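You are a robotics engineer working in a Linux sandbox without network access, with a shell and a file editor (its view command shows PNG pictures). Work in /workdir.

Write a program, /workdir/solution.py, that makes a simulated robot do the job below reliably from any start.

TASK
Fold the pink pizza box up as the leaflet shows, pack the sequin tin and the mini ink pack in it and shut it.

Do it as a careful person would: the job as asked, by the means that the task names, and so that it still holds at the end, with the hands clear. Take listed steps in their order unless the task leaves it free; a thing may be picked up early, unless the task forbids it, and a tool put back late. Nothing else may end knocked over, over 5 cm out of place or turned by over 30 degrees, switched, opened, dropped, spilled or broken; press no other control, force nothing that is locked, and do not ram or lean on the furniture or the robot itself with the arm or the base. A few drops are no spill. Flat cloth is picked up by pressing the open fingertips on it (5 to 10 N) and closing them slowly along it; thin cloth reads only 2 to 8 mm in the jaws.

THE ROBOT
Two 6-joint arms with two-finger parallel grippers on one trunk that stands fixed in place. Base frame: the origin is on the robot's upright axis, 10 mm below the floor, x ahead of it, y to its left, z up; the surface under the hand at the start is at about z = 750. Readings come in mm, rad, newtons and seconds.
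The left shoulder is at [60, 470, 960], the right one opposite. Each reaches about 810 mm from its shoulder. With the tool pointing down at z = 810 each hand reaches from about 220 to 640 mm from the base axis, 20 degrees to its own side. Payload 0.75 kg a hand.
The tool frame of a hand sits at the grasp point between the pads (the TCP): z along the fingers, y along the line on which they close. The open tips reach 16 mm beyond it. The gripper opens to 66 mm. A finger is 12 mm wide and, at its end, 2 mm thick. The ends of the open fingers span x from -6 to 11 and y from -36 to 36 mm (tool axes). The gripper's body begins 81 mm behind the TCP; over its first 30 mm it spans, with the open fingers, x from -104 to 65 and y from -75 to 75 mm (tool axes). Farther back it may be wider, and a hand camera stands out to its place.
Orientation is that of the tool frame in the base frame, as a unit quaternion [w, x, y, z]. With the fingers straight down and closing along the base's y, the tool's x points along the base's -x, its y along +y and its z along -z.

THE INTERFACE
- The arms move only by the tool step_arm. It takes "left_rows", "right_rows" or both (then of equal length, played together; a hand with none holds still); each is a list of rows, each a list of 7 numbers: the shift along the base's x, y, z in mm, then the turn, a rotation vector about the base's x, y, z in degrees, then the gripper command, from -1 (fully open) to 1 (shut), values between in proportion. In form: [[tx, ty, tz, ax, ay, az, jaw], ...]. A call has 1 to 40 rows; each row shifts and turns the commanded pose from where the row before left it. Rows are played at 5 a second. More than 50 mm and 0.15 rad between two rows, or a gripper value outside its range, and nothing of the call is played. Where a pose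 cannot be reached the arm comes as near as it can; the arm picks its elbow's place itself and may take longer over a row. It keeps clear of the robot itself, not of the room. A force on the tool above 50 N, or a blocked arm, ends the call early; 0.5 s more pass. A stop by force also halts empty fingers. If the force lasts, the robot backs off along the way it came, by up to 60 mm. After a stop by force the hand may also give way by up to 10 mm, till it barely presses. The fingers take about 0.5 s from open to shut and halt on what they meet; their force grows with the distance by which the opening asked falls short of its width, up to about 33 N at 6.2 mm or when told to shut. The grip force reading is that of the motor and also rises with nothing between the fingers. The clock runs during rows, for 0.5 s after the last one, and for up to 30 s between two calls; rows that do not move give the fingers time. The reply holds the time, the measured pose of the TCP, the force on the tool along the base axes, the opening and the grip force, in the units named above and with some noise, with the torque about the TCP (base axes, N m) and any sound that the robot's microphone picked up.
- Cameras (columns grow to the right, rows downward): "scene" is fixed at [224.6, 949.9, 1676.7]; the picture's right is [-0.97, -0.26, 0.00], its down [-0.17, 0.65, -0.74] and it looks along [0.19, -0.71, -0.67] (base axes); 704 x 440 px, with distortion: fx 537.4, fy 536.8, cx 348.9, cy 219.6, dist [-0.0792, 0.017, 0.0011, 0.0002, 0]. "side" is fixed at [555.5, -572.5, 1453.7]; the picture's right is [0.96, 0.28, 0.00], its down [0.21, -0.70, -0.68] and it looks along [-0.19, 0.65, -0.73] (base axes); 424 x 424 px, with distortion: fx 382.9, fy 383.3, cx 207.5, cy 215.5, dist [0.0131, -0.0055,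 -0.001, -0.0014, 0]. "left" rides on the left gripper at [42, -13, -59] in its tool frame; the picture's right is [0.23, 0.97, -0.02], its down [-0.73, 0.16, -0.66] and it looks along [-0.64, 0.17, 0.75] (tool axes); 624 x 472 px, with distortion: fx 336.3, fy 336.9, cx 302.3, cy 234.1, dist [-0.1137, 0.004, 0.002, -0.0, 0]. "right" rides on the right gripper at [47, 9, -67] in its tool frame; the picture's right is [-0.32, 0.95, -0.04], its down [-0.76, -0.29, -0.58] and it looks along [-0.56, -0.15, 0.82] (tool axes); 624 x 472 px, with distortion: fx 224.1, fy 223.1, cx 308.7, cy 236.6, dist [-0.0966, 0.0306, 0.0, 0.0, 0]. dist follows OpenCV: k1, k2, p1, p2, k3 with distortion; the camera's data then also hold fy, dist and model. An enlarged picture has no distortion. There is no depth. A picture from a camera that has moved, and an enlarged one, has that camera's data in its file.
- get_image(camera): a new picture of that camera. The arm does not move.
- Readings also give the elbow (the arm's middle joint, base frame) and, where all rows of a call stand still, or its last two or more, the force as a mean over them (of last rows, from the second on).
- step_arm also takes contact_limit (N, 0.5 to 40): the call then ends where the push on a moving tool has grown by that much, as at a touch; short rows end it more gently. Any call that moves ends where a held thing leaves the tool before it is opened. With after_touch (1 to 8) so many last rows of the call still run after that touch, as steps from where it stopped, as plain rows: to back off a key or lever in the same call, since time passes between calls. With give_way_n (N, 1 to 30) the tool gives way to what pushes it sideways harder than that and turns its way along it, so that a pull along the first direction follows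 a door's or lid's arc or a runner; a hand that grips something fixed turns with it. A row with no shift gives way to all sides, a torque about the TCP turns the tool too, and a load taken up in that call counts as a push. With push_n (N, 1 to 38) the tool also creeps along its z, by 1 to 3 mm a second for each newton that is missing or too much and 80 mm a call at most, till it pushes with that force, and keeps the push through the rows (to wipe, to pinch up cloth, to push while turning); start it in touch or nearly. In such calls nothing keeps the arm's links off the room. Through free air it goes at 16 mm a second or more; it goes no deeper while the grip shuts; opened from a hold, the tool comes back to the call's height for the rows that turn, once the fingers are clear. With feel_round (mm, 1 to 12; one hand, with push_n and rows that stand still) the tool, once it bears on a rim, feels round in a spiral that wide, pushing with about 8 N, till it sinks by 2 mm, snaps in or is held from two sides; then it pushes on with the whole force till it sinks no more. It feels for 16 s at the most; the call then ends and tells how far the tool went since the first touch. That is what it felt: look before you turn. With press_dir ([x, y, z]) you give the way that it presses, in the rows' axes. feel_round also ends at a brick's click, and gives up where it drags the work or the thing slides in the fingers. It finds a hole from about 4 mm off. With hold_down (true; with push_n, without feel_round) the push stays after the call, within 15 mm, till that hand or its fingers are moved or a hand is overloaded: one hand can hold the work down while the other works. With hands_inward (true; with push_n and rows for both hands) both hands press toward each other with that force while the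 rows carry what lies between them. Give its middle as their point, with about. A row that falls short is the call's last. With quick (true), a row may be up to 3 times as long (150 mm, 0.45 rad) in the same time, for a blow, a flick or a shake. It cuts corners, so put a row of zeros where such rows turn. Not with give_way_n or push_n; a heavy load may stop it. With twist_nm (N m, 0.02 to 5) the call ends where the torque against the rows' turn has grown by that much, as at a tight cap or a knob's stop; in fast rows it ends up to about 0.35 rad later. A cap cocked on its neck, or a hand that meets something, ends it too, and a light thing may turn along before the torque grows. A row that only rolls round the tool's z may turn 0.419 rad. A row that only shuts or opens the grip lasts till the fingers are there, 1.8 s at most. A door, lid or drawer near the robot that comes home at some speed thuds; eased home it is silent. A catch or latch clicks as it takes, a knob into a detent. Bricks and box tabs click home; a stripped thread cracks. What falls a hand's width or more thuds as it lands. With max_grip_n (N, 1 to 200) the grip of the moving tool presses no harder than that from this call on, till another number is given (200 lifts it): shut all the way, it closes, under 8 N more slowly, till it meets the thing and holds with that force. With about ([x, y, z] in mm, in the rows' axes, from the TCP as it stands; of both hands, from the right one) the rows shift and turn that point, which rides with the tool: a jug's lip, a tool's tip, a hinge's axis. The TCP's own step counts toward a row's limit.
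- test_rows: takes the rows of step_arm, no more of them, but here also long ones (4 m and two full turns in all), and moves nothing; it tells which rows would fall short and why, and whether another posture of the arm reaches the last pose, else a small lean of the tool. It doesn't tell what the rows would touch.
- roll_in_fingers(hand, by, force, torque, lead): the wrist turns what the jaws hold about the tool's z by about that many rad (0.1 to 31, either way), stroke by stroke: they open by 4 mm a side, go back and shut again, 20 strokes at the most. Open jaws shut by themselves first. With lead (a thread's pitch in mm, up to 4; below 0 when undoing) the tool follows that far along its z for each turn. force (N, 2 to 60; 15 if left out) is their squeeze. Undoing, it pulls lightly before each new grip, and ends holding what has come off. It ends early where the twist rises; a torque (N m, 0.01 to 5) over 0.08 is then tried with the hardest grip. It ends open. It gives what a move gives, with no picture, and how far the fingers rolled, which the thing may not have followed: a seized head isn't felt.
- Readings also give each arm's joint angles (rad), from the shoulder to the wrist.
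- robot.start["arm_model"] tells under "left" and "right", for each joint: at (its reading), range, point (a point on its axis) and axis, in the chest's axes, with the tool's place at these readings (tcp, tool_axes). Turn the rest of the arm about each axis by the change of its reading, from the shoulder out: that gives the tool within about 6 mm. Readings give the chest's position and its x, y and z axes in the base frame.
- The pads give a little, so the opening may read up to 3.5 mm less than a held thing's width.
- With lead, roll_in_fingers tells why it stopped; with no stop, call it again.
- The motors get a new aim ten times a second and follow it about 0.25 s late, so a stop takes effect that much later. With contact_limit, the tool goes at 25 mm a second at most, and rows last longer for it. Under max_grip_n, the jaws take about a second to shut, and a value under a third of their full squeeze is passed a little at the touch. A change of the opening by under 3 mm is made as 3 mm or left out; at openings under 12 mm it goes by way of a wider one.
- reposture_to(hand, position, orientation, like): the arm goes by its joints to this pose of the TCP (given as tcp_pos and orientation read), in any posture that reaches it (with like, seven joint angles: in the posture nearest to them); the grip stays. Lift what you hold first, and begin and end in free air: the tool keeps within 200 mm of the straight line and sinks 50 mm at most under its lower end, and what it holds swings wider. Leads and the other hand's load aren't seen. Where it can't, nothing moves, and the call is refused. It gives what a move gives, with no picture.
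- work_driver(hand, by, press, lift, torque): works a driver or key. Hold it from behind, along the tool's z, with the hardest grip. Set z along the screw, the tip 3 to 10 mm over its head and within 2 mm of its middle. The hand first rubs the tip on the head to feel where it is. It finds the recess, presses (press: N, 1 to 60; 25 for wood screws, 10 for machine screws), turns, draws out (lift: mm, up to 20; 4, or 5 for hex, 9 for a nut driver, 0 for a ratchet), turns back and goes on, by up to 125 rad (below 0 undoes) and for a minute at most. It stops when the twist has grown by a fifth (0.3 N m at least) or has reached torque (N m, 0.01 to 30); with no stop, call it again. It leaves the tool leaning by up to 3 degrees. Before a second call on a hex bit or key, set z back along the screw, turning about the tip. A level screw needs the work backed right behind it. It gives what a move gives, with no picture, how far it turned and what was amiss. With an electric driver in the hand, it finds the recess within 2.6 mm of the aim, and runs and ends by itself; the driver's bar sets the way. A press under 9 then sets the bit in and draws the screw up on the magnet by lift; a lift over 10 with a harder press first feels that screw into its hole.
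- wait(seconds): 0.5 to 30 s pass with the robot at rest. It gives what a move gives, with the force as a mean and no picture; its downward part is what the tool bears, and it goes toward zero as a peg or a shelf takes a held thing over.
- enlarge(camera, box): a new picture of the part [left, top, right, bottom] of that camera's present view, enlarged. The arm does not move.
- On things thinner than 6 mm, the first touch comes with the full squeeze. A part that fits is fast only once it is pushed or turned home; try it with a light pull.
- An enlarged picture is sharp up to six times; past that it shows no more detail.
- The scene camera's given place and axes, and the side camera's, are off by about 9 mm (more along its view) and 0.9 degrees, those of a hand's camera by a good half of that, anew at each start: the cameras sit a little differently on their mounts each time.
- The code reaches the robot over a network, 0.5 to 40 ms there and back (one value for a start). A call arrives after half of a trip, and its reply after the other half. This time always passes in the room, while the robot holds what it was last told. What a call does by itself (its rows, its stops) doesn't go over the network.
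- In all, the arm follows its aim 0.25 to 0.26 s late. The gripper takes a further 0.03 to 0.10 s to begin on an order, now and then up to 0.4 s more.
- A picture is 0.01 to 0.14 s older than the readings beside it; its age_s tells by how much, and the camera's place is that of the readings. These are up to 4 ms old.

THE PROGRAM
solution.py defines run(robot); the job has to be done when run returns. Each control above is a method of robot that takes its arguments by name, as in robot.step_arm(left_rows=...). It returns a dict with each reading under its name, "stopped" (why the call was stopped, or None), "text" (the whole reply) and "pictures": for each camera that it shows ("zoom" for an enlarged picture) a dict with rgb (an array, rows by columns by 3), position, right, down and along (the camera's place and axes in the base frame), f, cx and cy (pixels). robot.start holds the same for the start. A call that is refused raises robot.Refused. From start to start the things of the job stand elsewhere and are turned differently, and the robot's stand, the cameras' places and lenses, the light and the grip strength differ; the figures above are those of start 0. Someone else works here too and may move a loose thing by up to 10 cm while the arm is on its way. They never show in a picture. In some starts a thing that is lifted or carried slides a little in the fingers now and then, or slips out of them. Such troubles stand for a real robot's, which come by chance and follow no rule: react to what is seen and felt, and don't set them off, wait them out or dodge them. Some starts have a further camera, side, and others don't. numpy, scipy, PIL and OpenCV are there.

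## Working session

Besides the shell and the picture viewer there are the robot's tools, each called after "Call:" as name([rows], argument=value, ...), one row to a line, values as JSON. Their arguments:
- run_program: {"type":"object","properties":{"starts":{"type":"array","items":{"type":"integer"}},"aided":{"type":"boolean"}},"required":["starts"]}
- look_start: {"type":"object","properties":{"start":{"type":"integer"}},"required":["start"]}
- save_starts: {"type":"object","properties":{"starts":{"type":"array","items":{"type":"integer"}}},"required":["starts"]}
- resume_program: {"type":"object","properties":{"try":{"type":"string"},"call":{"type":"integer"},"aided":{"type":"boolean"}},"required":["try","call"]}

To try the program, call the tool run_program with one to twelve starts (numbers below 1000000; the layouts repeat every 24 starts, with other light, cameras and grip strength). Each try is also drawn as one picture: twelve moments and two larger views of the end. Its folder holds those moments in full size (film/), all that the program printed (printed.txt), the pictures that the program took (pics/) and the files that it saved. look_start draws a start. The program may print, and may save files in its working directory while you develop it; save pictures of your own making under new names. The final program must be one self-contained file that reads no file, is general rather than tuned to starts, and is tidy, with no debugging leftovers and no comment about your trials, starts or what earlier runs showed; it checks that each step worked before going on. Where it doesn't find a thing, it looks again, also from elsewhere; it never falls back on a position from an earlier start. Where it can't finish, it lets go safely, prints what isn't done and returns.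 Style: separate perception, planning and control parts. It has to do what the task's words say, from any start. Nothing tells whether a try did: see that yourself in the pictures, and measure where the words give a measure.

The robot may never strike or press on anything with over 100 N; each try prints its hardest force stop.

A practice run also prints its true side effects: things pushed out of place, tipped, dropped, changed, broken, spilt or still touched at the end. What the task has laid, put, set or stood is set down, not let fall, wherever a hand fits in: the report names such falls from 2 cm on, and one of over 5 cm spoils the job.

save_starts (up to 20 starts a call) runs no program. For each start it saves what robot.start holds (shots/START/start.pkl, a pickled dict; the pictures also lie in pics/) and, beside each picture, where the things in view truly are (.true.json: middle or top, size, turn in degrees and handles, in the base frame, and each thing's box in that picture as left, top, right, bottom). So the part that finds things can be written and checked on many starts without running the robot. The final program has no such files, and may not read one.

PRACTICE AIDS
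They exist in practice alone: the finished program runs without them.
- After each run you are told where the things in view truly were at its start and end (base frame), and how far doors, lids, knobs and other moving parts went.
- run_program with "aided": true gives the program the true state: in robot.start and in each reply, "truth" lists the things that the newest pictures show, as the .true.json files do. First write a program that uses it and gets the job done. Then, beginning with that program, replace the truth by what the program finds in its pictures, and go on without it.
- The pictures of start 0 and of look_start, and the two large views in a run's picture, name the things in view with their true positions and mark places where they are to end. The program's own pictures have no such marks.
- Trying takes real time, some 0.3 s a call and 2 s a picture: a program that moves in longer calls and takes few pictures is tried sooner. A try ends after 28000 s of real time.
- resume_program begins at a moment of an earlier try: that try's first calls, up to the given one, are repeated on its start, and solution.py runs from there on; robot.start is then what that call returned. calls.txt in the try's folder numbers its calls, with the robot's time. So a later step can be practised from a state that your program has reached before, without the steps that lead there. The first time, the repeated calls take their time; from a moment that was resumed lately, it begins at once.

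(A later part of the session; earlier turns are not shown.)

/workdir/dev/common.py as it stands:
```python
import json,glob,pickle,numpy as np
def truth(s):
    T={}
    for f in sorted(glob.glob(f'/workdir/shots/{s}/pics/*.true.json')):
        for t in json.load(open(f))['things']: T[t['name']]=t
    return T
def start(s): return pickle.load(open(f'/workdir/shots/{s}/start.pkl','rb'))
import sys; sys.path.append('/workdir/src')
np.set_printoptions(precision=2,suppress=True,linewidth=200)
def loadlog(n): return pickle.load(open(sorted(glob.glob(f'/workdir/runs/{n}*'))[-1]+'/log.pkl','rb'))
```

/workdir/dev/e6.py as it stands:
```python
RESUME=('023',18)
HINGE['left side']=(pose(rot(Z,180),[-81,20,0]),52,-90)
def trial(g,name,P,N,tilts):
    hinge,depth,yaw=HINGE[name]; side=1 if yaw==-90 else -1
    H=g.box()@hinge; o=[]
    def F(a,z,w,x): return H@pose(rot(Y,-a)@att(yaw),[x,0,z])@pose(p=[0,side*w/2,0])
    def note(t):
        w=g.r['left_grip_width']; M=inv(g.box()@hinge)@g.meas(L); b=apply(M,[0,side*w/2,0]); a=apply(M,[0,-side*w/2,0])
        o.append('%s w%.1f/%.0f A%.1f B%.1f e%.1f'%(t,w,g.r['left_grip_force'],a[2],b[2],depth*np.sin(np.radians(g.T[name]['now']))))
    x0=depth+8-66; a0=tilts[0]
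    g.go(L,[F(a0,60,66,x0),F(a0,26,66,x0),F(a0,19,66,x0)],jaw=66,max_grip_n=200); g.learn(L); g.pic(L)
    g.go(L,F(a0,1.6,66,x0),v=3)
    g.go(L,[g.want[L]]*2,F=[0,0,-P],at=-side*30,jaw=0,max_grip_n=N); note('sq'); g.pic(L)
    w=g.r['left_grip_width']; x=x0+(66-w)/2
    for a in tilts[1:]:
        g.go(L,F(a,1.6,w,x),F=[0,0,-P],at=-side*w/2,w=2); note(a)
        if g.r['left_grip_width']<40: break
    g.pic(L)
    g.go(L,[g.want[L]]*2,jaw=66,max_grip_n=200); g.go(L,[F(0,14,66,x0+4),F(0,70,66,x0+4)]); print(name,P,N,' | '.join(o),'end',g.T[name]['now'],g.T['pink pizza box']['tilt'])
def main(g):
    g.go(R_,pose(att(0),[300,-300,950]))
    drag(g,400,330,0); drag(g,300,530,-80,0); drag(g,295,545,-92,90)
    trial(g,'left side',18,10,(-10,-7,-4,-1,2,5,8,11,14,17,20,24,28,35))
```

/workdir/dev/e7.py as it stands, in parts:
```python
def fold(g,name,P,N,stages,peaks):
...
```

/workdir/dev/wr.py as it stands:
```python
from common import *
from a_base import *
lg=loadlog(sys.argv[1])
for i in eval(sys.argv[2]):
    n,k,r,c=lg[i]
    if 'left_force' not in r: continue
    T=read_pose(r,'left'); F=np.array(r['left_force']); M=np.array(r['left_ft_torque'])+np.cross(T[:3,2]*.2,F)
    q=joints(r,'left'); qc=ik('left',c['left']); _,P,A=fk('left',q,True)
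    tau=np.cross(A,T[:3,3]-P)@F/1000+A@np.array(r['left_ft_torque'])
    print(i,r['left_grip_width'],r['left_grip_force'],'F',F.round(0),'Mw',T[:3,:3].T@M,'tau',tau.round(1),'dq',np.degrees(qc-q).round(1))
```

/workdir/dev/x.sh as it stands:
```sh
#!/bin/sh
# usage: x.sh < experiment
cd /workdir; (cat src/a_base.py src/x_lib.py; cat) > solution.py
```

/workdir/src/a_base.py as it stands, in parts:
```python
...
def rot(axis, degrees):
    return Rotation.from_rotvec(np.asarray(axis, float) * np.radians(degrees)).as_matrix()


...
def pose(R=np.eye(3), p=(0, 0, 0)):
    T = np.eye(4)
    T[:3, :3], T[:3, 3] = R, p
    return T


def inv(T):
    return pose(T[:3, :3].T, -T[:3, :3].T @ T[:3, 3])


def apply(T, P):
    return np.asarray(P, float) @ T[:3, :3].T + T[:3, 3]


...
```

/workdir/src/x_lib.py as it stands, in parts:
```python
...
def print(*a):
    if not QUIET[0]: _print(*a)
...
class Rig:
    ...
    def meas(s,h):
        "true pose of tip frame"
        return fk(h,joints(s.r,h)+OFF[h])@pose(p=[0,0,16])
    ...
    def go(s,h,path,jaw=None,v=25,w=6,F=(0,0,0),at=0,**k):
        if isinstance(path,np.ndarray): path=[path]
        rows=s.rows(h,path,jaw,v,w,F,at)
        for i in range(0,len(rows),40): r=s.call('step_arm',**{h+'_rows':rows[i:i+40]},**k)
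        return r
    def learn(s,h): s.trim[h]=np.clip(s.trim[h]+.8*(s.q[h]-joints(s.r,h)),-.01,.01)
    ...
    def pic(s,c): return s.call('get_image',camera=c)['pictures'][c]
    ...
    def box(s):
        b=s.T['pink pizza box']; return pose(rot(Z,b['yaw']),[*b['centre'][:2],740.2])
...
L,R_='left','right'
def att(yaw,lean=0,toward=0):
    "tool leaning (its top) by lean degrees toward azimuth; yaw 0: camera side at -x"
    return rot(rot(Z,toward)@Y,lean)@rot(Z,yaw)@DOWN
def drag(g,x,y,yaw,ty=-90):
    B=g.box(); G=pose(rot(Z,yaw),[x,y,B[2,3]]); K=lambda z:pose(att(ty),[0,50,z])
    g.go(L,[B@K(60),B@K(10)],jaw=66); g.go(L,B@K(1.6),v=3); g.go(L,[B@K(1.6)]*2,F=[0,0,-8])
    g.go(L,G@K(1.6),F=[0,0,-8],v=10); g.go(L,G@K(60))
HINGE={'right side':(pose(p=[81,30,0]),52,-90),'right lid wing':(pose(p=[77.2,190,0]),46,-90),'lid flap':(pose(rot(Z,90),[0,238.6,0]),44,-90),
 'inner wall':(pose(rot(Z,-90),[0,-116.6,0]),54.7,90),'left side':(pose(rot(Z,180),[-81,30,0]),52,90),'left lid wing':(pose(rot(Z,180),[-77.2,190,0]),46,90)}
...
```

Call:
resume_program(try="023_start7", call=18, aided=true)

```text
start 7: the program crashed; ended at 46 s after 4 calls; force stops 1, the hardest at 56 N; side effects: the hand isn't clear of swap box; picture: runs/024_start7/film.png
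truly, at the start (base frame, mm): pink pizza box middle [365.0, 43.0, 741.0], turned -3.0 degrees; sequin tin middle [318.0, -362.0, 756.0], turned -56.0 degrees; pink pizza box inside top [365.0, 45.0, 742.0], turned -3.0 degrees; mini ink pack middle [277.0, -282.0, 756.0], turned 89.0 degrees; small project board middle [292.0, -316.0, 744.0], turned 12.0 degrees; pink pizza box left side middle [258.0, 50.0, 741.0], turned to -0.0 degrees (shut 90.0, open 0.0); pink pizza box left front ear middle [253.0, -42.0, 741.0], turned to -0.0 degrees (shut 90.0, open 0.0); pink pizza box front wall middle [359.0, -47.0, 741.0], turned to -0.0 degrees (shut 90.0, open 0.0); pink pizza box left back ear middle [263.0, 139.0, 741.0], turned to 0.0 degrees (shut 90.0, open 0.0); pink pizza box wall top middle [358.0, -76.0, 741.0], turned to -0.0 degrees (shut 90.0, open 0.0); pink pizza box back wall middle [370.0, 134.0, 741.0], turned to -0.0 degrees (shut 90.0, open 0.0); pink pizza box inner wall middle [356.0, -103.0, 741.0], turned to 0.0 degrees (shut 90.0, open 0.0); pink pizza box right side middle [471.0, 37.0, 741.0], turned to -0.0 degrees (shut 90.0, open 0.0); pink pizza box right front ear middle [466.0, -54.0, 741.0], turned to -0.0 degrees (shut 90.0, open 0.0); pink pizza box left lid wing middle [278.0, 230.0, 741.0], turned to 0.0 degrees (shut 90.0, open 0.0); teal dotty washi roll middle [311.0, -610.0, 747.0], turned -123.0 degrees
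truly, at the end (base frame, mm): pink pizza box middle [325.0, 526.0, 741.0], turned -56.0 degrees; sequin tin middle [318.0, -362.0, 756.0], turned -56.0 degrees; pink pizza box inside top [326.0, 526.0, 742.0], turned -56.0 degrees; mini ink pack middle [277.0, -282.0, 756.0], turned 89.0 degrees; pink pizza box left side middle [265.0, 614.0, 741.0], turned to 0.0 degrees (shut 90.0, open 0.0); pink pizza box left back ear middle [340.0, 664.0, 741.0], turned to 0.0 degrees (shut 90.0, open 0.0); pink pizza box left front ear middle [189.0, 563.0, 741.0], turned to -0.0 degrees (shut 90.0, open 0.0); pink pizza box back wall middle [400.0, 576.0, 741.0], turned to 0.0 degrees (shut 90.0, open 0.0); pink pizza box left lid wing middle [420.0, 707.0, 741.0], turned to 0.0 degrees (shut 90.0, open 0.0); pink pizza box front wall middle [249.0, 475.0, 741.0], turned to 0.0 degrees (shut 90.0, open 0.0); pink pizza box wall top middle [226.0, 459.0, 741.0], turned to 0.0 degrees (shut 90.0, open 0.0); pink pizza box lid middle [472.0, 625.0, 741.0], turned to -0.0 degrees (shut 90.0, open 0.0); pink pizza box inner wall middle [203.0, 443.0, 741.0], turned to 0.0 degrees (shut 90.0, open 0.0); pink pizza box right side middle [385.0, 437.0, 741.0], turned to 0.0 degrees (shut 90.0, open 0.0); small project board middle [292.0, -316.0, 744.0], turned 12.0 degrees; pink pizza box right back ear middle [459.0, 487.0, 741.0], turned to 0.0 degrees (shut 90.0, open 0.0)
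truly, parts that move: pink pizza box left side turns from 90 (shut) to 0 (open) degrees: -0 at the start, -0 to -0 on the way, 0 at the end; pink pizza box left front ear turns from 90 (shut) to 0 (open) degrees: -0 at the start, -0 to -0 on the way, -0 at the end; pink pizza box front wall turns from 90 (shut) to 0 (open) degrees: -0 at the start, -0 to -0 on the way, 0 at the end; pink pizza box left back ear turns from 90 (shut) to 0 (open) degrees: 0 at the start, 0 to 0 on the way, 0 at the end; pink pizza box wall top turns from 90 (shut) to 0 (open) degrees: -0 at the start, -0 to -0 on the way, 0 at the end; pink pizza box back wall turns from 90 (shut) to 0 (open) degrees: -0 at the start, -0 to -0 on the way, 0 at the end; pink pizza box inner wall turns from 90 (shut) to 0 (open) degrees: 0 at the start, 0 to 0 on the way, 0 at the end; pink pizza box right side turns from 90 (shut) to 0 (open) degrees: -0 at the start, -0 to -0 on the way, 0 at the end
Traceback (most recent call last):
  File "solution.py", line 170, in run
    try: main(g)
         ~~~~^^^
  File "solution.py", line 207, in main
    trial(g,'left side',18,10,(-10,-7,-4,-1,2,5,8,11,14,17,20,24,28,35))
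    ~~~~~^^^^^^^^^^^^^^^^^^^^^^^^^^^^^^^^^^^^^^^^^^^^^^^^^^^^^^^^^^^^^^^
  File "solution.py", line 197, in trial
    g.go(L,[g.want[L]]*2,F=[0,0,-P],at=-side*30,jaw=0,max_grip_n=N); note('sq'); g.pic(L)
    ~~~~^^^^^^^^^^^^^^^^^^^^^^^^^^^^^^^^^^^^^^^^^^^^^^^^^^^^^^^^^^^
  File "solution.py", line 150, in go
    for i in range(0,len(rows),40): r=s.call('step_arm',**{h+'_rows':rows[i:i+40]},**k)
                                      ~~~~~~^^^^^^^^^^^^^^^^^^^^^^^^^^^^^^^^^^^^^^^^^^^
  File "solution.py", line 120, in call
    if r['stopped']: s.log.append((n,k,r,None)); raise Exception('STOPPED '+r['stopped'])
                                                 ^^^^^^^^^^^^^^^^^^^^^^^^^^^^^^^^^^^^^^^^
Exception: STOPPED stopped in row 2 (left hand): the force on the tool passed its limit at 56 N (the readings are from after the stop); the commanded pose is now the measured one
```

```bash
cd /workdir; python3 - <<'E'
s=open('dev/e6.py').read(); s=s[s.index('def trial'):s.index('def main')]
t=open('dev/e7.py').read(); t=t[:t.index('def main')]
open('dev/e6.py','w').write(s+t+'''def main(g):
    g.go(R_,pose(att(0),[300,-300,950]))
    drag(g,425,380,0)
    trial(g,'lid flap',18,10,(-10,-7,-4,-1,2,5,8,11,14,17,20,24,28))
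    if g.T['lid flap']['now']>10: fold(g,'lid flap',15,10,((15,30),),(100,115,125))
''')
E
dev/x.sh < dev/e6.py
```

```text
(no output)
```

Call:
run_program(starts=[7], aided=true)

```text
start 7: the program ran to its end; ended at 57 s after 32 calls; force stops 0; side effects: none; picture: runs/025_start7/film.png
truly, at the start (base frame, mm): pink pizza box middle [365.0, 43.0, 741.0], turned -3.0 degrees; sequin tin middle [318.0, -362.0, 756.0], turned -56.0 degrees; pink pizza box inside top [365.0, 45.0, 742.0], turned -3.0 degrees; mini ink pack middle [277.0, -282.0, 756.0], turned 89.0 degrees; small project board middle [292.0, -316.0, 744.0], turned 12.0 degrees; pink pizza box left side middle [258.0, 50.0, 741.0], turned to -0.0 degrees (shut 90.0, open 0.0); pink pizza box left front ear middle [253.0, -42.0, 741.0], turned to -0.0 degrees (shut 90.0, open 0.0); pink pizza box front wall middle [359.0, -47.0, 741.0], turned to -0.0 degrees (shut 90.0, open 0.0); pink pizza box left back ear middle [263.0, 139.0, 741.0], turned to 0.0 degrees (shut 90.0, open 0.0); pink pizza box wall top middle [358.0, -76.0, 741.0], turned to -0.0 degrees (shut 90.0, open 0.0); pink pizza box back wall middle [370.0, 134.0, 741.0], turned to -0.0 degrees (shut 90.0, open 0.0); pink pizza box inner wall middle [356.0, -103.0, 741.0], turned to 0.0 degrees (shut 90.0, open 0.0); pink pizza box right side middle [471.0, 37.0, 741.0], turned to -0.0 degrees (shut 90.0, open 0.0); pink pizza box right front ear middle [466.0, -54.0, 741.0], turned to -0.0 degrees (shut 90.0, open 0.0); pink pizza box left lid wing middle [278.0, 230.0, 741.0], turned to 0.0 degrees (shut 90.0, open 0.0); teal dotty washi roll middle [311.0, -610.0, 747.0], turned -123.0 degrees
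truly, at the end (base frame, mm): pink pizza box middle [414.0, 332.0, 741.0], turned -5.0 degrees; sequin tin middle [318.0, -362.0, 756.0], turned -56.0 degrees; pink pizza box inside top [414.0, 333.0, 742.0], turned -5.0 degrees; mini ink pack middle [277.0, -282.0, 756.0], turned 89.0 degrees; pink pizza box lid flap middle [436.0, 591.0, 743.0], turned to 5.8 degrees (shut 90.0, open 0.0); pink pizza box lid middle [429.0, 509.0, 741.0], turned to -0.2 degrees (shut 90.0, open 0.0); pink pizza box right lid wing middle [526.0, 504.0, 741.0], turned to 0.0 degrees (shut 90.0, open 0.0); pink pizza box left lid wing middle [333.0, 521.0, 741.0], turned to 0.0 degrees (shut 90.0, open 0.0); small project board middle [292.0, -316.0, 744.0], turned 12.0 degrees; pink pizza box back wall middle [422.0, 422.0, 741.0], turned to 0.1 degrees (shut 90.0, open 0.0); pink pizza box right back ear middle [528.0, 412.0, 741.0], turned to 0.0 degrees (shut 90.0, open 0.0); pink pizza box left back ear middle [315.0, 431.0, 741.0], turned to 0.0 degrees (shut 90.0, open 0.0); pink pizza box right side middle [520.0, 323.0, 741.0], turned to 0.1 degrees (shut 90.0, open 0.0); pink pizza box left side middle [307.0, 341.0, 741.0], turned to 0.0 degrees (shut 90.0, open 0.0); white tub middle [694.0, 399.0, 780.0], turned -107.0 degrees; blue star t-shirt middle [702.0, 401.0, 776.0], its own corners (two of the hem, then the upper outer ends) [[635.0, 420.0, 745.0], [689.0, 404.0, 745.0], [700.0, 303.0, 745.0], [669.0, 496.0, 749.0]], the middle of its top edge [785.0, 370.0, 745.0], 21% lying open
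truly, parts that move: pink pizza box left side turns from 90 (shut) to 0 (open) degrees: -0 at the start, -0 to 0.1 on the way, 0 at the end; pink pizza box left front ear turns from 90 (shut) to 0 (open) degrees: -0 at the start, -0 to -0 on the way, 0 at the end; pink pizza box front wall turns from 90 (shut) to 0 (open) degrees: -0 at the start, -0 to -0 on the way, -0 at the end; pink pizza box left back ear turns from 90 (shut) to 0 (open) degrees: 0 at the start, 0 to 0 on the way, 0 at the end; pink pizza box wall top turns from 90 (shut) to 0 (open) degrees: -0 at the start, -0 to -0 on the way, 0 at the end; pink pizza box back wall turns from 90 (shut) to 0 (open) degrees: -0 at the start, -0.1 to 0.1 on the way, 0.1 at the end; pink pizza box inner wall turns from 90 (shut) to 0 (open) degrees: 0 at the start, 0 to 0 on the way, 0 at the end; pink pizza box right side turns from 90 (shut) to 0 (open) degrees: -0 at the start, -0 to 0.1 on the way, 0.1 at the end
lid flap 18 10 sq w59.6/10 A-0.7 B-10.7 e0.3 | -7 w59.6/9 A0.4 B-6.7 e3.2 | -4 w59.4/9 A0.5 B-3.2 e6.7 | -1 w59.1/8 A0.4 B-0.7 e9.4 | 2 w58.8/10 A-0.0 B2.5 e13.0 | 5 w58.5/9 A0.2 B5.4 e15.8 | 8 w58.0/9 A0.7 B9.2 e18.9 | 11 w57.7/8 A0.4 B11.3 e21.3 | 14 w51.8/3 A0.8 B13.2 e21.4 | 17 w30.2/0 A1.4 B10.1 e8.2 end 10.8 0
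lid flap 15 10 sq w0/4 A48,-0 f12 <0 | 15 w0/3 A49,1 f2 <0 | rel w66/0 A31,13 f2 <6 |
```

```bash
cd /workdir/dev; sed -i "s/'Mw',T\[:3,:3\].T@M,'tau',tau.round(1),/'q',np.degrees(q).round(1),/" wr.py; python3 wr.py 025 'range(9,23)'; python3 - <<'E'
from common import *
import cv2
lg=loadlog('025'); P=[r['pictures']['left']['rgb'] for n,k,r,c in lg if n=='get_image']
for i in range(11,23): print(i,[(t['name'][15:],t.get('now',t['centre'])) for t in lg[i][2]['truth'] if t['name'] in('pink pizza box','pink pizza box lid','pink pizza box back wall')],end=';') if i in(12,17,20,21,22) else 0
cv2.imwrite('a.png',np.hstack(P[:3])[:,:,::-1])
E
```

```text
9 66.1 0.1 F [1. 0. 4.] q [ 26.   33.5 101.4 -12.9  49.2  41.1] dq [-0.1 -0.4  0.1  0.2 -0.4 -0.4]
11 66.1 0.1 F [-3. -0.  4.] q [ 25.7  35.6 101.4 -12.4  47.   40.6] dq [-0.  -0.3 -0.2 -0.3 -0.5  0.3]
12 59.6 10.0 F [ 4.  1. 22.] q [ 25.6  35.7 101.7 -12.4  46.4  40.9] dq [ 0.1  0.9  0.6  0.8 -0.7  0.1]
14 59.6 9.3 F [ 7.  5. 14.] q [ 24.4  34.5 103.1  -9.6  44.3  37.9] dq [-0.4 -0.1  0.7  1.  -0.6 -0.5]
15 59.4 8.6 F [ 8.  5. 12.] q [ 22.9  33.4 104.5  -5.8  42.1  33.7] dq [-0.2 -0.   0.8  0.4 -0.5 -0. ]
16 59.1 8.2 F [ 8.  5. 12.] q [ 21.8  32.6 105.7  -2.7  40.4  30.3] dq [-0.4 -0.2  0.9  0.9 -0.6 -0.7]
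17 58.8 10.1 F [ 2.  2. 12.] q [ 20.1  31.6 107.4   2.   38.1  25.2] dq [-0.2 -0.   0.6  0.1  0.1 -0.1]
18 58.5 8.6 F [ 9.  4. 12.] q [ 18.8  31.  108.4   6.2  37.   20.5] dq [-0.3 -0.1  0.8  0.3 -0.2 -0.3]
19 58.0 9.2 F [10.  4. 12.] q [ 17.1  30.3 109.6  11.3  35.7  14.8] dq [-0.1 -0.   0.7 -0.1 -0.   0.1]
20 57.7 8.0 F [ 8.  3. 13.] q [ 15.8  30.  110.4  15.7  35.3   9.9] dq [-0.4 -0.2  1.   0.5 -0.5 -0.7]
21 51.8 2.8 F [ 9.  5. 11.] q [ 14.3  29.7 111.5  21.1  34.5   3.7] dq [-0.4 -0.2  0.9  0.3 -0.2 -0.5]
22 30.2 0.1 F [2. 1. 3.] q [ 12.3  29.6 112.9  26.6  34.3  -2.7] dq [-0.  -0.3  0.4  0.1 -0.2 -0.1]
12 [('', [420.0, 365.0, 741.0]), ('lid', 0.0), ('back wall', -0.1)];17 [('', [420.0, 365.0, 741.0]), ('lid', 0.0), ('back wall', -0.1)];20 [('', [420.0, 365.0, 741.0]), ('lid', 0.0), ('back wall', -0.0)];21 [('', [420.0, 361.0, 741.0]), ('lid', 0.0), ('back wall', -0.1)];22 [('', [419.0, 360.0, 741.0]), ('lid', 0.0), ('back wall', -0.0)];
```

View /workdir/dev/a.png

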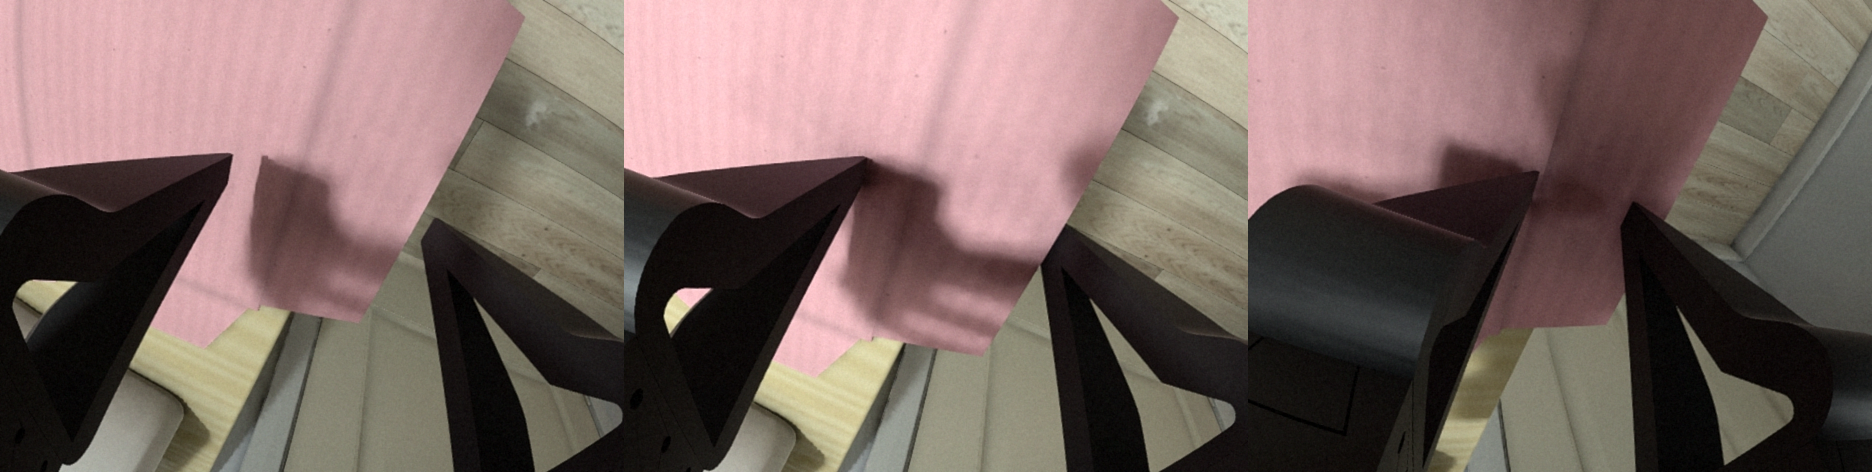

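```bash
cd /workdir
cat > dev/e7.py <<'E'
def lift(g,name,P,delta,tilts,w0=66):
    hinge,depth,yaw=HINGE[name]; side=1 if yaw==-90 else -1; o=[]
    ang=lambda:g.T[name]['now']+(g.T['wall top']['now'] if name=='inner wall' else 0)
    def F(a,z,w,x): return H@pose(rot(Y,-a)@att(yaw),[x,0,z])@pose(p=[0,side*w/2,0])
    def note(t):
        w=g.r['left_grip_width']; M=inv(g.box()@hinge)@g.meas(L); a=apply(M,[0,-side*w/2,0]); c=g.T['pink pizza box']
        o.append('%s w%.1f/%.0f A%.0f,%.1f f%.0f <%.0f'%(t,w,g.r['left_grip_force'],a[0],a[2],g.r['left_force'][2],ang())+(' t%d'%c['tilt'] if c['tilt'] else ''))
    H=g.box()@hinge; x0=depth+8-w0
    g.go(L,[F(-3,60,w0,x0),F(-3,16,w0,x0),F(-3,9,w0,x0)],jaw=w0); g.learn(L); g.pic(L)
    g.go(L,[F(-3,3.2,w0,x0),F(-3,3.2,w0,x0-13)],v=3,F=[0,0,-6],at=side*33); x0-=13
    g.go(L,[F(-1.5,1.6,w0,x0)]*2,F=[[0,0,-P/2],[0,0,-P]],at=-side*25)
    w=w0-1.2
    g.go(L,[F(-1.5,1.6,w,x0)]*3,F=[0,0,-P],at=-side*25,jaw=w0-delta); note('sq')
    for a in tilts:
        g.go(L,[F(b,1.6,w,x0) for b in a],F=[0,0,-P],at=-side*w/2,w=2); note(a[-1])
        if g.r['left_grip_force']<1: break
    a=a[-1]
    g.go(L,F(a,4,w,x0),v=2); g.go(L,[F(a,8,66,x0),F(0,16,66,x0+6),F(0,70,66,x0+6)],jaw=66)
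    print(name,P,delta,' | '.join(o),'rest %.0f'%ang(),g.T['pink pizza box']['tilt'])
def main(g):
    g.go(R_,pose(att(0),[300,-300,950]))
    drag(g,405,190,0); T=((3,6),(10,14),(18,22),(26,30))
    lift(g,'right side',28,4,T)
    lift(g,'left side',26,4,T)
    lift(g,'inner wall',28,4,T)
    lift(g,'right lid wing',24,3.5,T,56)
    lift(g,'lid flap',24,4.5,T,54)
E
dev/x.sh < dev/e7.py
```

```text
(no output)
```

Call:
run_program(starts=[7], aided=true)

```text
start 7: the program ran to its end; ended at 85 s after 53 calls; force stops 0; side effects: none; picture: runs/026_start7/film.png
truly, at the start (base frame, mm): pink pizza box middle [365.0, 43.0, 741.0], turned -3.0 degrees; sequin tin middle [318.0, -362.0, 756.0], turned -56.0 degrees; pink pizza box inside top [365.0, 45.0, 742.0], turned -3.0 degrees; mini ink pack middle [277.0, -282.0, 756.0], turned 89.0 degrees; small project board middle [292.0, -316.0, 744.0], turned 12.0 degrees; pink pizza box left side middle [258.0, 50.0, 741.0], turned to -0.0 degrees (shut 90.0, open 0.0); pink pizza box left front ear middle [253.0, -42.0, 741.0], turned to -0.0 degrees (shut 90.0, open 0.0); pink pizza box front wall middle [359.0, -47.0, 741.0], turned to -0.0 degrees (shut 90.0, open 0.0); pink pizza box left back ear middle [263.0, 139.0, 741.0], turned to 0.0 degrees (shut 90.0, open 0.0); pink pizza box wall top middle [358.0, -76.0, 741.0], turned to -0.0 degrees (shut 90.0, open 0.0); pink pizza box back wall middle [370.0, 134.0, 741.0], turned to -0.0 degrees (shut 90.0, open 0.0); pink pizza box inner wall middle [356.0, -103.0, 741.0], turned to 0.0 degrees (shut 90.0, open 0.0); pink pizza box right side middle [471.0, 37.0, 741.0], turned to -0.0 degrees (shut 90.0, open 0.0); pink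 pizza box right front ear middle [466.0, -54.0, 741.0], turned to -0.0 degrees (shut 90.0, open 0.0); pink pizza box left lid wing middle [278.0, 230.0, 741.0], turned to 0.0 degrees (shut 90.0, open 0.0); teal dotty washi roll middle [311.0, -610.0, 747.0], turned -123.0 degrees
truly, at the end (base frame, mm): pink pizza box middle [408.0, 184.0, 741.0], turned 1.0 degrees; sequin tin middle [318.0, -362.0, 756.0], turned -56.0 degrees; pink pizza box inside top [408.0, 185.0, 742.0], turned 1.0 degrees; mini ink pack middle [277.0, -282.0, 756.0], turned 89.0 degrees; pink pizza box lid flap middle [405.0, 445.0, 742.0], turned to 4.3 degrees (shut 90.0, open 0.0); pink pizza box lid middle [406.0, 362.0, 741.0], turned to 0.0 degrees (shut 90.0, open 0.0); pink pizza box right lid wing middle [503.0, 366.0, 741.0], turned to 1.4 degrees (shut 90.0, open 0.0); pink pizza box left lid wing middle [309.0, 364.0, 741.0], turned to 0.1 degrees (shut 90.0, open 0.0); pink pizza box back wall middle [407.0, 275.0, 741.0], turned to 0.0 degrees (shut 90.0, open 0.0); small project board middle [292.0, -316.0, 744.0], turned 12.0 degrees; pink pizza box right back ear middle [513.0, 275.0, 741.0], turned to 0.1 degrees (shut 90.0, open 0.0); pink pizza box left back ear middle [300.0, 273.0, 741.0], turned to 0.1 degrees (shut 90.0, open 0.0); pink pizza box right side middle [515.0, 185.0, 741.0], turned to 1.1 degrees (shut 90.0, open 0.0); pink pizza box left side middle [300.0, 183.0, 741.0], turned to 0.4 degrees (shut 90.0, open 0.0); white tub middle [700.0, 397.0, 780.0], turned -106.0 degrees; blue star t-shirt middle [708.0, 399.0, 776.0], its own corners (two of the hem, then the upper outer ends) [[641.0, 418.0, 745.0], [695.0, 401.0, 745.0], [708.0, 301.0, 745.0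], [674.0, 494.0, 749.0]], the middle of its top edge [791.0, 369.0, 745.0], 21% lying open
truly, parts that move: pink pizza box left side turns from 90 (shut) to 0 (open) degrees: -0 at the start, -0 to 0.8 on the way, 0.4 at the end; pink pizza box left front ear turns from 90 (shut) to 0 (open) degrees: -0 at the start, -0 to -0 on the way, 0 at the end; pink pizza box front wall turns from 90 (shut) to 0 (open) degrees: -0 at the start, -0.1 to -0 on the way, -0 at the end; pink pizza box left back ear turns from 90 (shut) to 0 (open) degrees: 0 at the start, 0 to 0.1 on the way, 0.1 at the end; pink pizza box wall top turns from 90 (shut) to 0 (open) degrees: -0 at the start, -1.5 to 14.5 on the way, -1.5 at the end; pink pizza box back wall turns from 90 (shut) to 0 (open) degrees: -0 at the start, -0 to 0.1 on the way, 0 at the end; pink pizza box inner wall turns from 90 (shut) to 0 (open) degrees: 0 at the start, 0 to 25 on the way, 6.1 at the end; pink pizza box right side turns from 90 (shut) to 0 (open) degrees: -0 at the start, -0 to 1.1 on the way, 1.1 at the end
right side 28 4 sq w64.1/8 A-15,0.8 f21 <1 | 6 w61.0/0 A-16,0.4 f17 <1 rest 1 0
left side 26 4 sq w65.5/10 A-11,1.2 f28 <1 | 6 w61.6/0 A-11,0.9 f28 <0 rest 0 0
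inner wall 28 4 sq w64.4/9 A-14,0.9 f21 <1 | 6 w64.4/8 A-14,1.2 f20 <10 | 14 w63.8/7 A-14,1.1 f19 <19 | 22 w63.0/4 A-13,1.3 f22 <29 | 30 w61.9/1 A-13,1.8 f25 <40 rest 5 0
right lid wing 24 3.5 sq w52.4/0 A-13,0.6 f20 <0 | 6 w51.8/0 A-10,1.2 f17 <2 rest 1 0
lid flap 24 4.5 sq w53.2/13 A-4,-0.1 f28 <1 | 6 w50.7/5 A-3,0.9 f21 <10 | 14 w50.4/4 A-2,0.5 f25 <18 | 22 w47.9/0 A-2,0.9 f25 <4 rest 4 0
```

```bash
cd /workdir; python3 - <<'E'
s=open('dev/e7.py').read()
s=s.replace("g.go(L,[F(-1.5,1.6,w0,x0)]*2,F=[[0,0,-P/2],[0,0,-P]],at=-side*25)","g.go(L,[F(-2.4,2.5,w0,x0-1.5),F(-1.8,1.8,w0,x0-3)],F=[0,0,-6],at=side*33); x0-=3\n    g.go(L,[F(-1.6,1.6,w0,x0),F(-1.4,1.6,w0,x0)],F=[[0,0,-P/2],[0,0,-P]],at=-side*25)")
s=s[:s.index('def main')]+'''def main(g):
    g.go(R_,pose(att(0),[300,-300,950]))
    drag(g,405,190,0); T=((-1.2,-.9,-.6,-.3,0,.4,.8,1.4),(3,5),(7,9),(11,14),(18,22))
    lift(g,'right side',26,5,T)
    lift(g,'left side',24,5,T)
    lift(g,'right lid wing',24,5,T,58)
    lift(g,'left lid wing',20,5,T,58)
'''
open('dev/e7.py','w').write("RESUME=('026',8)\n"+s)
E
dev/x.sh < dev/e7.py
```

```text
(no output)
```

Call:
resume_program(try="026_start7", call=8, aided=true)

```text
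start 7: the program ran to its end; ended at 80 s after 45 calls; force stops 0; side effects: none; picture: runs/027_start7/film.png
truly, at the start (base frame, mm): pink pizza box middle [365.0, 43.0, 741.0], turned -3.0 degrees; sequin tin middle [318.0, -362.0, 756.0], turned -56.0 degrees; pink pizza box inside top [365.0, 45.0, 742.0], turned -3.0 degrees; mini ink pack middle [277.0, -282.0, 756.0], turned 89.0 degrees; small project board middle [292.0, -316.0, 744.0], turned 12.0 degrees; pink pizza box left side middle [258.0, 50.0, 741.0], turned to -0.0 degrees (shut 90.0, open 0.0); pink pizza box left front ear middle [253.0, -42.0, 741.0], turned to -0.0 degrees (shut 90.0, open 0.0); pink pizza box front wall middle [359.0, -47.0, 741.0], turned to -0.0 degrees (shut 90.0, open 0.0); pink pizza box left back ear middle [263.0, 139.0, 741.0], turned to 0.0 degrees (shut 90.0, open 0.0); pink pizza box wall top middle [358.0, -76.0, 741.0], turned to -0.0 degrees (shut 90.0, open 0.0); pink pizza box back wall middle [370.0, 134.0, 741.0], turned to -0.0 degrees (shut 90.0, open 0.0); pink pizza box inner wall middle [356.0, -103.0, 741.0], turned to 0.0 degrees (shut 90.0, open 0.0); pink pizza box right side middle [471.0, 37.0, 741.0], turned to -0.0 degrees (shut 90.0, open 0.0); pink pizza box right front ear middle [466.0, -54.0, 741.0], turned to -0.0 degrees (shut 90.0, open 0.0); pink pizza box left lid wing middle [278.0, 230.0, 741.0], turned to 0.0 degrees (shut 90.0, open 0.0); teal dotty washi roll middle [311.0, -610.0, 747.0], turned -123.0 degrees
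truly, at the end (base frame, mm): pink pizza box middle [408.0, 191.0, 741.0], turned 1.0 degrees; sequin tin middle [318.0, -362.0, 756.0], turned -56.0 degrees; pink pizza box inside top [408.0, 192.0, 742.0], turned 1.0 degrees; mini ink pack middle [277.0, -282.0, 756.0], turned 89.0 degrees; pink pizza box left lid wing middle [308.0, 371.0, 741.0], turned to 0.4 degrees (shut 90.0, open 0.0); pink pizza box left back ear middle [300.0, 279.0, 741.0], turned to 0.1 degrees (shut 90.0, open 0.0); pink pizza box lid middle [405.0, 369.0, 741.0], turned to 0.0 degrees (shut 90.0, open 0.0); pink pizza box lid flap middle [404.0, 451.0, 741.0], turned to 0.1 degrees (shut 90.0, open 0.0); pink pizza box back wall middle [406.0, 282.0, 741.0], turned to -0.1 degrees (shut 90.0, open 0.0); pink pizza box left side middle [301.0, 189.0, 741.0], turned to 0.1 degrees (shut 90.0, open 0.0); pink pizza box right lid wing middle [502.0, 373.0, 743.0], turned to 5.6 degrees (shut 90.0, open 0.0); small project board middle [292.0, -316.0, 744.0], turned 12.0 degrees; pink pizza box right back ear middle [513.0, 282.0, 744.0], turned to 0.0 degrees (shut 90.0, open 0.0); pink pizza box right side middle [515.0, 192.0, 744.0], turned to 7.5 degrees (shut 90.0, open 0.0); pink pizza box left front ear middle [302.0, 98.0, 741.0], turned to 0.0 degrees (shut 90.0, open 0.0); pink pizza box front wall middle [409.0, 100.0, 741.0], turned to 0.0 degrees (shut 90.0, open 0.0)
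truly, parts that move: pink pizza box left side turns from 90 (shut) to 0 (open) degrees: -0 at the start, -0 to 0.3 on the way, 0.1 at the end; pink pizza box left front ear turns from 90 (shut) to 0 (open) degrees: -0 at the start, -0 to -0 on the way, 0 at the end; pink pizza box front wall turns from 90 (shut) to 0 (open) degrees: -0 at the start, -0 to -0 on the way, 0 at the end; pink pizza box left back ear turns from 90 (shut) to 0 (open) degrees: 0 at the start, 0 to 0.1 on the way, 0.1 at the end; pink pizza box wall top turns from 90 (shut) to 0 (open) degrees: -0 at the start, -0 to -0 on the way, 0 at the end; pink pizza box back wall turns from 90 (shut) to 0 (open) degrees: -0 at the start, -0.1 to -0 on the way, -0.1 at the end; pink pizza box inner wall turns from 90 (shut) to 0 (open) degrees: 0 at the start, 0 to 0 on the way, -0 at the end; pink pizza box right side turns from 90 (shut) to 0 (open) degrees: -0 at the start, -0 to 27.7 on the way, 7.5 at the end
right side 26 5 sq w65.0/14 A-17,0.1 f27 <0 | 1.4 w64.7/11 A-17,0.7 f18 <2 | 5 w64.4/11 A-17,1.4 f17 <6 | 9 w64.1/10 A-16,1.0 f18 <11 | 14 w63.8/8 A-15,2.0 f17 <18 | 22 w62.7/5 A-16,1.5 f18 <28 rest 8 0
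left side 24 5 sq w65.5/13 A-11,0.8 f30 <0 | 1.4 w61.6/1 A-12,1.6 f22 <0 rest 0 0
right lid wing 24 5 sq w57.7/16 A-16,0.2 f28 <0 | 1.4 w57.4/16 A-16,0.8 f18 <4 | 5 w57.4/15 A-17,0.8 f18 <9 | 9 w57.1/14 A-16,1.1 f18 <14 | 14 w56.6/13 A-16,1.1 f20 <20 | 22 w51.2/0 A-16,1.0 f16 <6 rest 6 0
left lid wing 20 5 sq w57.4/13 A-9,1.0 f20 <0 | 1.4 w57.1/12 A-9,1.0 f21 <4 | 5 w53.2/0 A-9,0.9 f21 <0 rest 0 0
```

```bash
cd /workdir; cat > dev/e8.py <<'E'
RESUME=('026',8)
def lift(g,name,P,delta,tw,roll,y,w0=62):
    hinge,depth,yaw=HINGE[name]; side=1 if yaw==-90 else -1
    def F(a,z,w,x): return H@pose(rot(Y,-a)@rot(X,roll)@att(yaw+tw),[x,y,z+6*abs(np.sin(np.radians(roll)))])@pose(p=[0,side*w/2,0])
    H=g.box()@hinge; x0=depth+6-w0
    g.go(L,[F(-3,16,w0,x0),F(-3,9,w0,x0)],jaw=w0); g.learn(L)
    if name not in g.fresh: g.pic(L)
    g.go(L,[F(-3,3.2,w0,x0),F(-3,3.2,w0,x0-8),F(-2.4,2.5,w0,x0-9),F(-1.8,1.8,w0,x0-10)],v=3,F=[0,0,-6],at=side*33); x0-=10
    g.go(L,[F(-1.6,1.6,w0,x0),F(-1.4,1.6,w0,x0)],F=[[0,0,-P/2],[0,0,-P]],at=-side*25)
    w=w0-1.2
    g.go(L,[F(b,1.6,w,x0) for b in (-1.4,-1.4,-1.4,-1.2,-.9,-.6,-.3,0,.5,1.4)],F=[0,0,-P],at=-side*w/2,jaw=w0-delta); o='%.0f:%.0f'%(g.r['left_grip_force'],g.T[name]['now'])
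    g.go(L,F(8,1.6,w,x0),F=[0,0,-P],at=-side*w/2,w=2); o+='>%.0f'%g.T[name]['now']
    g.go(L,F(8,4,w,x0),v=3); g.go(L,[F(8,10,66,x0),F(0,18,66,x0),F(-4,14,66,x0-14),F(-4,6,66,x0-14),F(-4,6,66,x0-14),F(-4,20,66,x0-14)],jaw=66,F=[0,0,-4])
    return o
def main(g):
    g.go(R_,pose(att(0),[300,-300,950]))
    drag(g,405,190,0)
    for delta,tw,roll in ((3.1,0,0),(3.1,-7,0),(3.1,7,0),(5,-7,0),(5,7,0),(7,0,0)):
        o=[[lift(g,n,22,delta,tw,roll,y) for n in ('right side','left side')] for y in (-8,0,8)]
        print(delta,tw,roll,'R',*[a[0] for a in o],'L',*[a[1] for a in o])
E
dev/x.sh < dev/e8.py
```

```text
(no output)
```

Call:
resume_program(try="026_start7", call=8, aided=true)

```text
start 7: the program ran to its end; ended at 451 s after 252 calls; force stops 0; side effects: the hand isn't clear of swap box; picture: runs/028_start7/film.png
truly, at the start (base frame, mm): pink pizza box middle [365.0, 43.0, 741.0], turned -3.0 degrees; sequin tin middle [318.0, -362.0, 756.0], turned -56.0 degrees; pink pizza box inside top [365.0, 45.0, 742.0], turned -3.0 degrees; mini ink pack middle [277.0, -282.0, 756.0], turned 89.0 degrees; small project board middle [292.0, -316.0, 744.0], turned 12.0 degrees; pink pizza box left side middle [258.0, 50.0, 741.0], turned to -0.0 degrees (shut 90.0, open 0.0); pink pizza box left front ear middle [253.0, -42.0, 741.0], turned to -0.0 degrees (shut 90.0, open 0.0); pink pizza box front wall middle [359.0, -47.0, 741.0], turned to -0.0 degrees (shut 90.0, open 0.0); pink pizza box left back ear middle [263.0, 139.0, 741.0], turned to 0.0 degrees (shut 90.0, open 0.0); pink pizza box wall top middle [358.0, -76.0, 741.0], turned to -0.0 degrees (shut 90.0, open 0.0); pink pizza box back wall middle [370.0, 134.0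, 741.0], turned to -0.0 degrees (shut 90.0, open 0.0); pink pizza box inner wall middle [356.0, -103.0, 741.0], turned to 0.0 degrees (shut 90.0, open 0.0); pink pizza box right side middle [471.0, 37.0, 741.0], turned to -0.0 degrees (shut 90.0, open 0.0); pink pizza box right front ear middle [466.0, -54.0, 741.0], turned to -0.0 degrees (shut 90.0, open 0.0); pink pizza box left lid wing middle [278.0, 230.0, 741.0], turned to 0.0 degrees (shut 90.0, open 0.0); teal dotty washi roll middle [311.0, -610.0, 747.0], turned -123.0 degrees
truly, at the end (base frame, mm): pink pizza box middle [401.0, 231.0, 741.0], turned 5.0 degrees; sequin tin middle [318.0, -362.0, 756.0], turned -56.0 degrees; pink pizza box inside top [401.0, 232.0, 742.0], turned 5.0 degrees; mini ink pack middle [277.0, -282.0, 756.0], turned 89.0 degrees; pink pizza box left side middle [295.0, 221.0, 741.0], turned to 0.0 degrees (shut 90.0, open 0.0); pink pizza box left back ear middle [286.0, 310.0, 741.0], turned to 0.8 degrees (shut 90.0, open 0.0); pink pizza box left front ear middle [304.0, 130.0, 741.0], turned to 0.6 degrees (shut 90.0, open 0.0); pink pizza box back wall middle [393.0, 321.0, 741.0], turned to -0.0 degrees (shut 90.0, open 0.0); pink pizza box front wall middle [410.0, 141.0, 741.0], turned to 0.0 degrees (shut 90.0, open 0.0); pink pizza box wall top middle [413.0, 112.0, 741.0], turned to 0.0 degrees (shut 90.0, open 0.0); pink pizza box left lid wing middle [287.0, 402.0, 741.0], turned to 0.0 degrees (shut 90.0, open 0.0); pink pizza box lid middle [384.0, 408.0, 741.0], turned to -0.0 degrees (shut 90.0, open 0.0); pink pizza box inner wall middle [415.0, 85.0, 741.0], turned to -0.0 degrees (shut 90.0, open 0.0); pink pizza box right side middle [508.0, 241.0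, 741.0], turned to 0.0 degrees (shut 90.0, open 0.0); pink pizza box right back ear middle [499.0, 331.0, 741.0], turned to 0.1 degrees (shut 90.0, open 0.0); small project board middle [292.0, -316.0, 744.0], turned 12.0 degrees
truly, parts that move: pink pizza box left side turns from 90 (shut) to 0 (open) degrees: -0 at the start, -0.3 to 11.5 on the way, 0 at the end; pink pizza box left front ear turns from 90 (shut) to 0 (open) degrees: -0 at the start, -0 to 0.8 on the way, 0.6 at the end; pink pizza box front wall turns from 90 (shut) to 0 (open) degrees: -0 at the start, -0 to 0.1 on the way, 0 at the end; pink pizza box left back ear turns from 90 (shut) to 0 (open) degrees: 0 at the start, 0 to 1.2 on the way, 0.8 at the end; pink pizza box wall top turns from 90 (shut) to 0 (open) degrees: -0 at the start, -0 to -0 on the way, 0 at the end; pink pizza box back wall turns from 90 (shut) to 0 (open) degrees: -0 at the start, -0 to 0.1 on the way, -0 at the end; pink pizza box inner wall turns from 90 (shut) to 0 (open) degrees: 0 at the start, 0 to 0 on the way, -0 at the end; pink pizza box right side turns from 90 (shut) to 0 (open) degrees: -0 at the start, -0.2 to 11.4 on the way, 0 at the end
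3.1 0 0 R 5:2>10 7:3>10 8:4>11 L 0:0>0 0:1>1 8:4>12
3.1 -7 0 R 8:4>11 0:0>0 7:3>11 L 7:2>10 0:0>0 6:3>0
3.1 7 0 R 4:2>9 6:2>9 8:4>11 L 8:4>0 0:0>0 0:0>0
5 -7 0 R 0:0>0 13:4>11 6:3>10 L 1:0>0 0:0>0 0:0>0
5 7 0 R 11:3>0 5:3>10 3:2>1 L 0:0>0 0:0>0 0:0>0
7 0 0 R 8:4>11 5:2>9 7:3>10 L 0:0>0 0:0>0 0:0>0
```

```bash
cd /workdir; python3 - <<'E'
s=open('dev/e8.py').read()
s=s.replace("def lift(g,name,P,delta,tw,roll,y,w0=62):","def lift(g,name,P,delta,flip,a0,y,w0=62,tw=0,roll=0):").replace("HINGE[name]; side","HINGE[name]; yaw*=flip; side")
s=s.replace("F(-2.4,2.5,w0,x0-9),F(-1.8,1.8,w0,x0-10)]","F(min(a0,-2),2.,w0,x0-10)]").replace("[F(-1.6,1.6,w0,x0),F(-1.4,1.6,w0,x0)]","[F(a0,1.6,w0,x0)]*2")
s=s.replace("for b in (-1.4,-1.4,-1.4,-1.2,-.9,-.6,-.3,0,.5,1.4)]","for b in (a0,a0,*np.arange(a0,.1,.3),.5,1.4)]")
s=s[:s.index('    for delta')]+'''    for P,delta,flip,a0 in ((22,3.5,1,-2.6),(14,3.1,1,-2.6),(22,3.5,-1,-2.6),(22,3.5,-1,-1.4)):
        g.go(L,g.box()@pose(att(0),[0,0,90])); g.go(L,g.box()@pose(att(-90*flip),[90,30,60]))
        o=[[lift(g,n,P,delta,flip,a0,y) for n in ('right side','left side')] for y in (-8,-3,3,8)]
        print(P,delta,flip,a0,'R',*[a[0] for a in o],'L',*[a[1] for a in o])
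'''
open('dev/e8.py','w').write(s)
E
dev/x.sh < dev/e8.py
```

```text
(no output)
```

Call:
resume_program(try="026_start7", call=8, aided=true)

```text
start 7: the program ran to its end; ended at 436 s after 232 calls; force stops 0; side effects: the hand isn't clear of swap box; picture: runs/029_start7/film.png
truly, at the start (base frame, mm): pink pizza box middle [365.0, 43.0, 741.0], turned -3.0 degrees; sequin tin middle [318.0, -362.0, 756.0], turned -56.0 degrees; pink pizza box inside top [365.0, 45.0, 742.0], turned -3.0 degrees; mini ink pack middle [277.0, -282.0, 756.0], turned 89.0 degrees; small project board middle [292.0, -316.0, 744.0], turned 12.0 degrees; pink pizza box left side middle [258.0, 50.0, 741.0], turned to -0.0 degrees (shut 90.0, open 0.0); pink pizza box left front ear middle [253.0, -42.0, 741.0], turned to -0.0 degrees (shut 90.0, open 0.0); pink pizza box front wall middle [359.0, -47.0, 741.0], turned to -0.0 degrees (shut 90.0, open 0.0); pink pizza box left back ear middle [263.0, 139.0, 741.0], turned to 0.0 degrees (shut 90.0, open 0.0); pink pizza box wall top middle [358.0, -76.0, 741.0], turned to -0.0 degrees (shut 90.0, open 0.0); pink pizza box back wall middle [370.0, 134.0, 741.0], turned to -0.0 degrees (shut 90.0, open 0.0); pink pizza box inner wall middle [356.0, -103.0, 741.0], turned to 0.0 degrees (shut 90.0, open 0.0); pink pizza box right side middle [471.0, 37.0, 741.0], turned to -0.0 degrees (shut 90.0, open 0.0); pink pizza box right front ear middle [466.0, -54.0, 741.0], turned to -0.0 degrees (shut 90.0, open 0.0); pink pizza box left lid wing middle [278.0, 230.0, 741.0], turned to 0.0 degrees (shut 90.0, open 0.0); teal dotty washi roll middle [311.0, -610.0, 747.0], turned -123.0 degrees
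truly, at the end (base frame, mm): pink pizza box middle [378.0, 203.0, 741.0], turned -3.0 degrees; sequin tin middle [318.0, -362.0, 756.0], turned -56.0 degrees; pink pizza box inside top [378.0, 204.0, 742.0], turned -3.0 degrees; mini ink pack middle [277.0, -282.0, 756.0], turned 89.0 degrees; pink pizza box left side middle [271.0, 209.0, 741.0], turned to -0.1 degrees (shut 90.0, open 0.0); pink pizza box left back ear middle [277.0, 298.0, 741.0], turned to 0.1 degrees (shut 90.0, open 0.0); pink pizza box left front ear middle [267.0, 117.0, 741.0], turned to 0.0 degrees (shut 90.0, open 0.0); pink pizza box back wall middle [383.0, 293.0, 741.0], turned to -0.0 degrees (shut 90.0, open 0.0); pink pizza box front wall middle [373.0, 112.0, 741.0], turned to 0.0 degrees (shut 90.0, open 0.0); pink pizza box left lid wing middle [292.0, 389.0, 741.0], turned to 0.0 degrees (shut 90.0, open 0.0); pink pizza box wall top middle [372.0, 84.0, 741.0], turned to 0.0 degrees (shut 90.0, open 0.0); pink pizza box lid middle [388.0, 380.0, 741.0], turned to -0.0 degrees (shut 90.0, open 0.0); pink pizza box inner wall middle [370.0, 56.0, 741.0], turned to 0.0 degrees (shut 90.0, open 0.0); pink pizza box right side middle [485.0, 197.0, 741.0], turned to 0.0 degrees (shut 90.0, open 0.0); pink pizza box right back ear middle [490.0, 286.0, 741.0], turned to 0.0 degrees (shut 90.0, open 0.0); small project board middle [292.0, -316.0, 744.0], turned 12.0 degrees
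truly, parts that move: pink pizza box left side turns from 90 (shut) to 0 (open) degrees: -0 at the start, -0.3 to 12.4 on the way, -0.1 at the end; pink pizza box left front ear turns from 90 (shut) to 0 (open) degrees: -0 at the start, -0 to 0.1 on the way, 0 at the end; pink pizza box front wall turns from 90 (shut) to 0 (open) degrees: -0 at the start, -0 to -0 on the way, 0 at the end; pink pizza box left back ear turns from 90 (shut) to 0 (open) degrees: 0 at the start, 0 to 0.1 on the way, 0.1 at the end; pink pizza box wall top turns from 90 (shut) to 0 (open) degrees: -0 at the start, -0 to -0 on the way, 0 at the end; pink pizza box back wall turns from 90 (shut) to 0 (open) degrees: -0 at the start, -0 to 0.1 on the way, -0 at the end; pink pizza box inner wall turns from 90 (shut) to 0 (open) degrees: 0 at the start, 0 to 0 on the way, 0 at the end; pink pizza box right side turns from 90 (shut) to 0 (open) degrees: -0 at the start, -0.2 to 11.5 on the way, 0 at the end
22 3.5 1 -2.6 R 6:4>12 6:4>11 0:1>1 1:4>0 L 2:4>0 6:5>12 7:4>12 8:5>12
14 3.1 1 -2.6 R 0:0>0 0:0>0 0:1>1 2:4>11 L 0:1>1 5:4>12 6:4>12 7:4>12
22 3.5 -1 -2.6 R 4:4>11 1:4>0 2:4>10 2:4>11 L 7:4>12 7:4>12 8:4>12 6:4>12
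22 3.5 -1 -1.4 R 7:2>10 9:4>11 8:4>11 8:3>10 L 8:2>10 4:2>10 6:3>10 8:2>10
```

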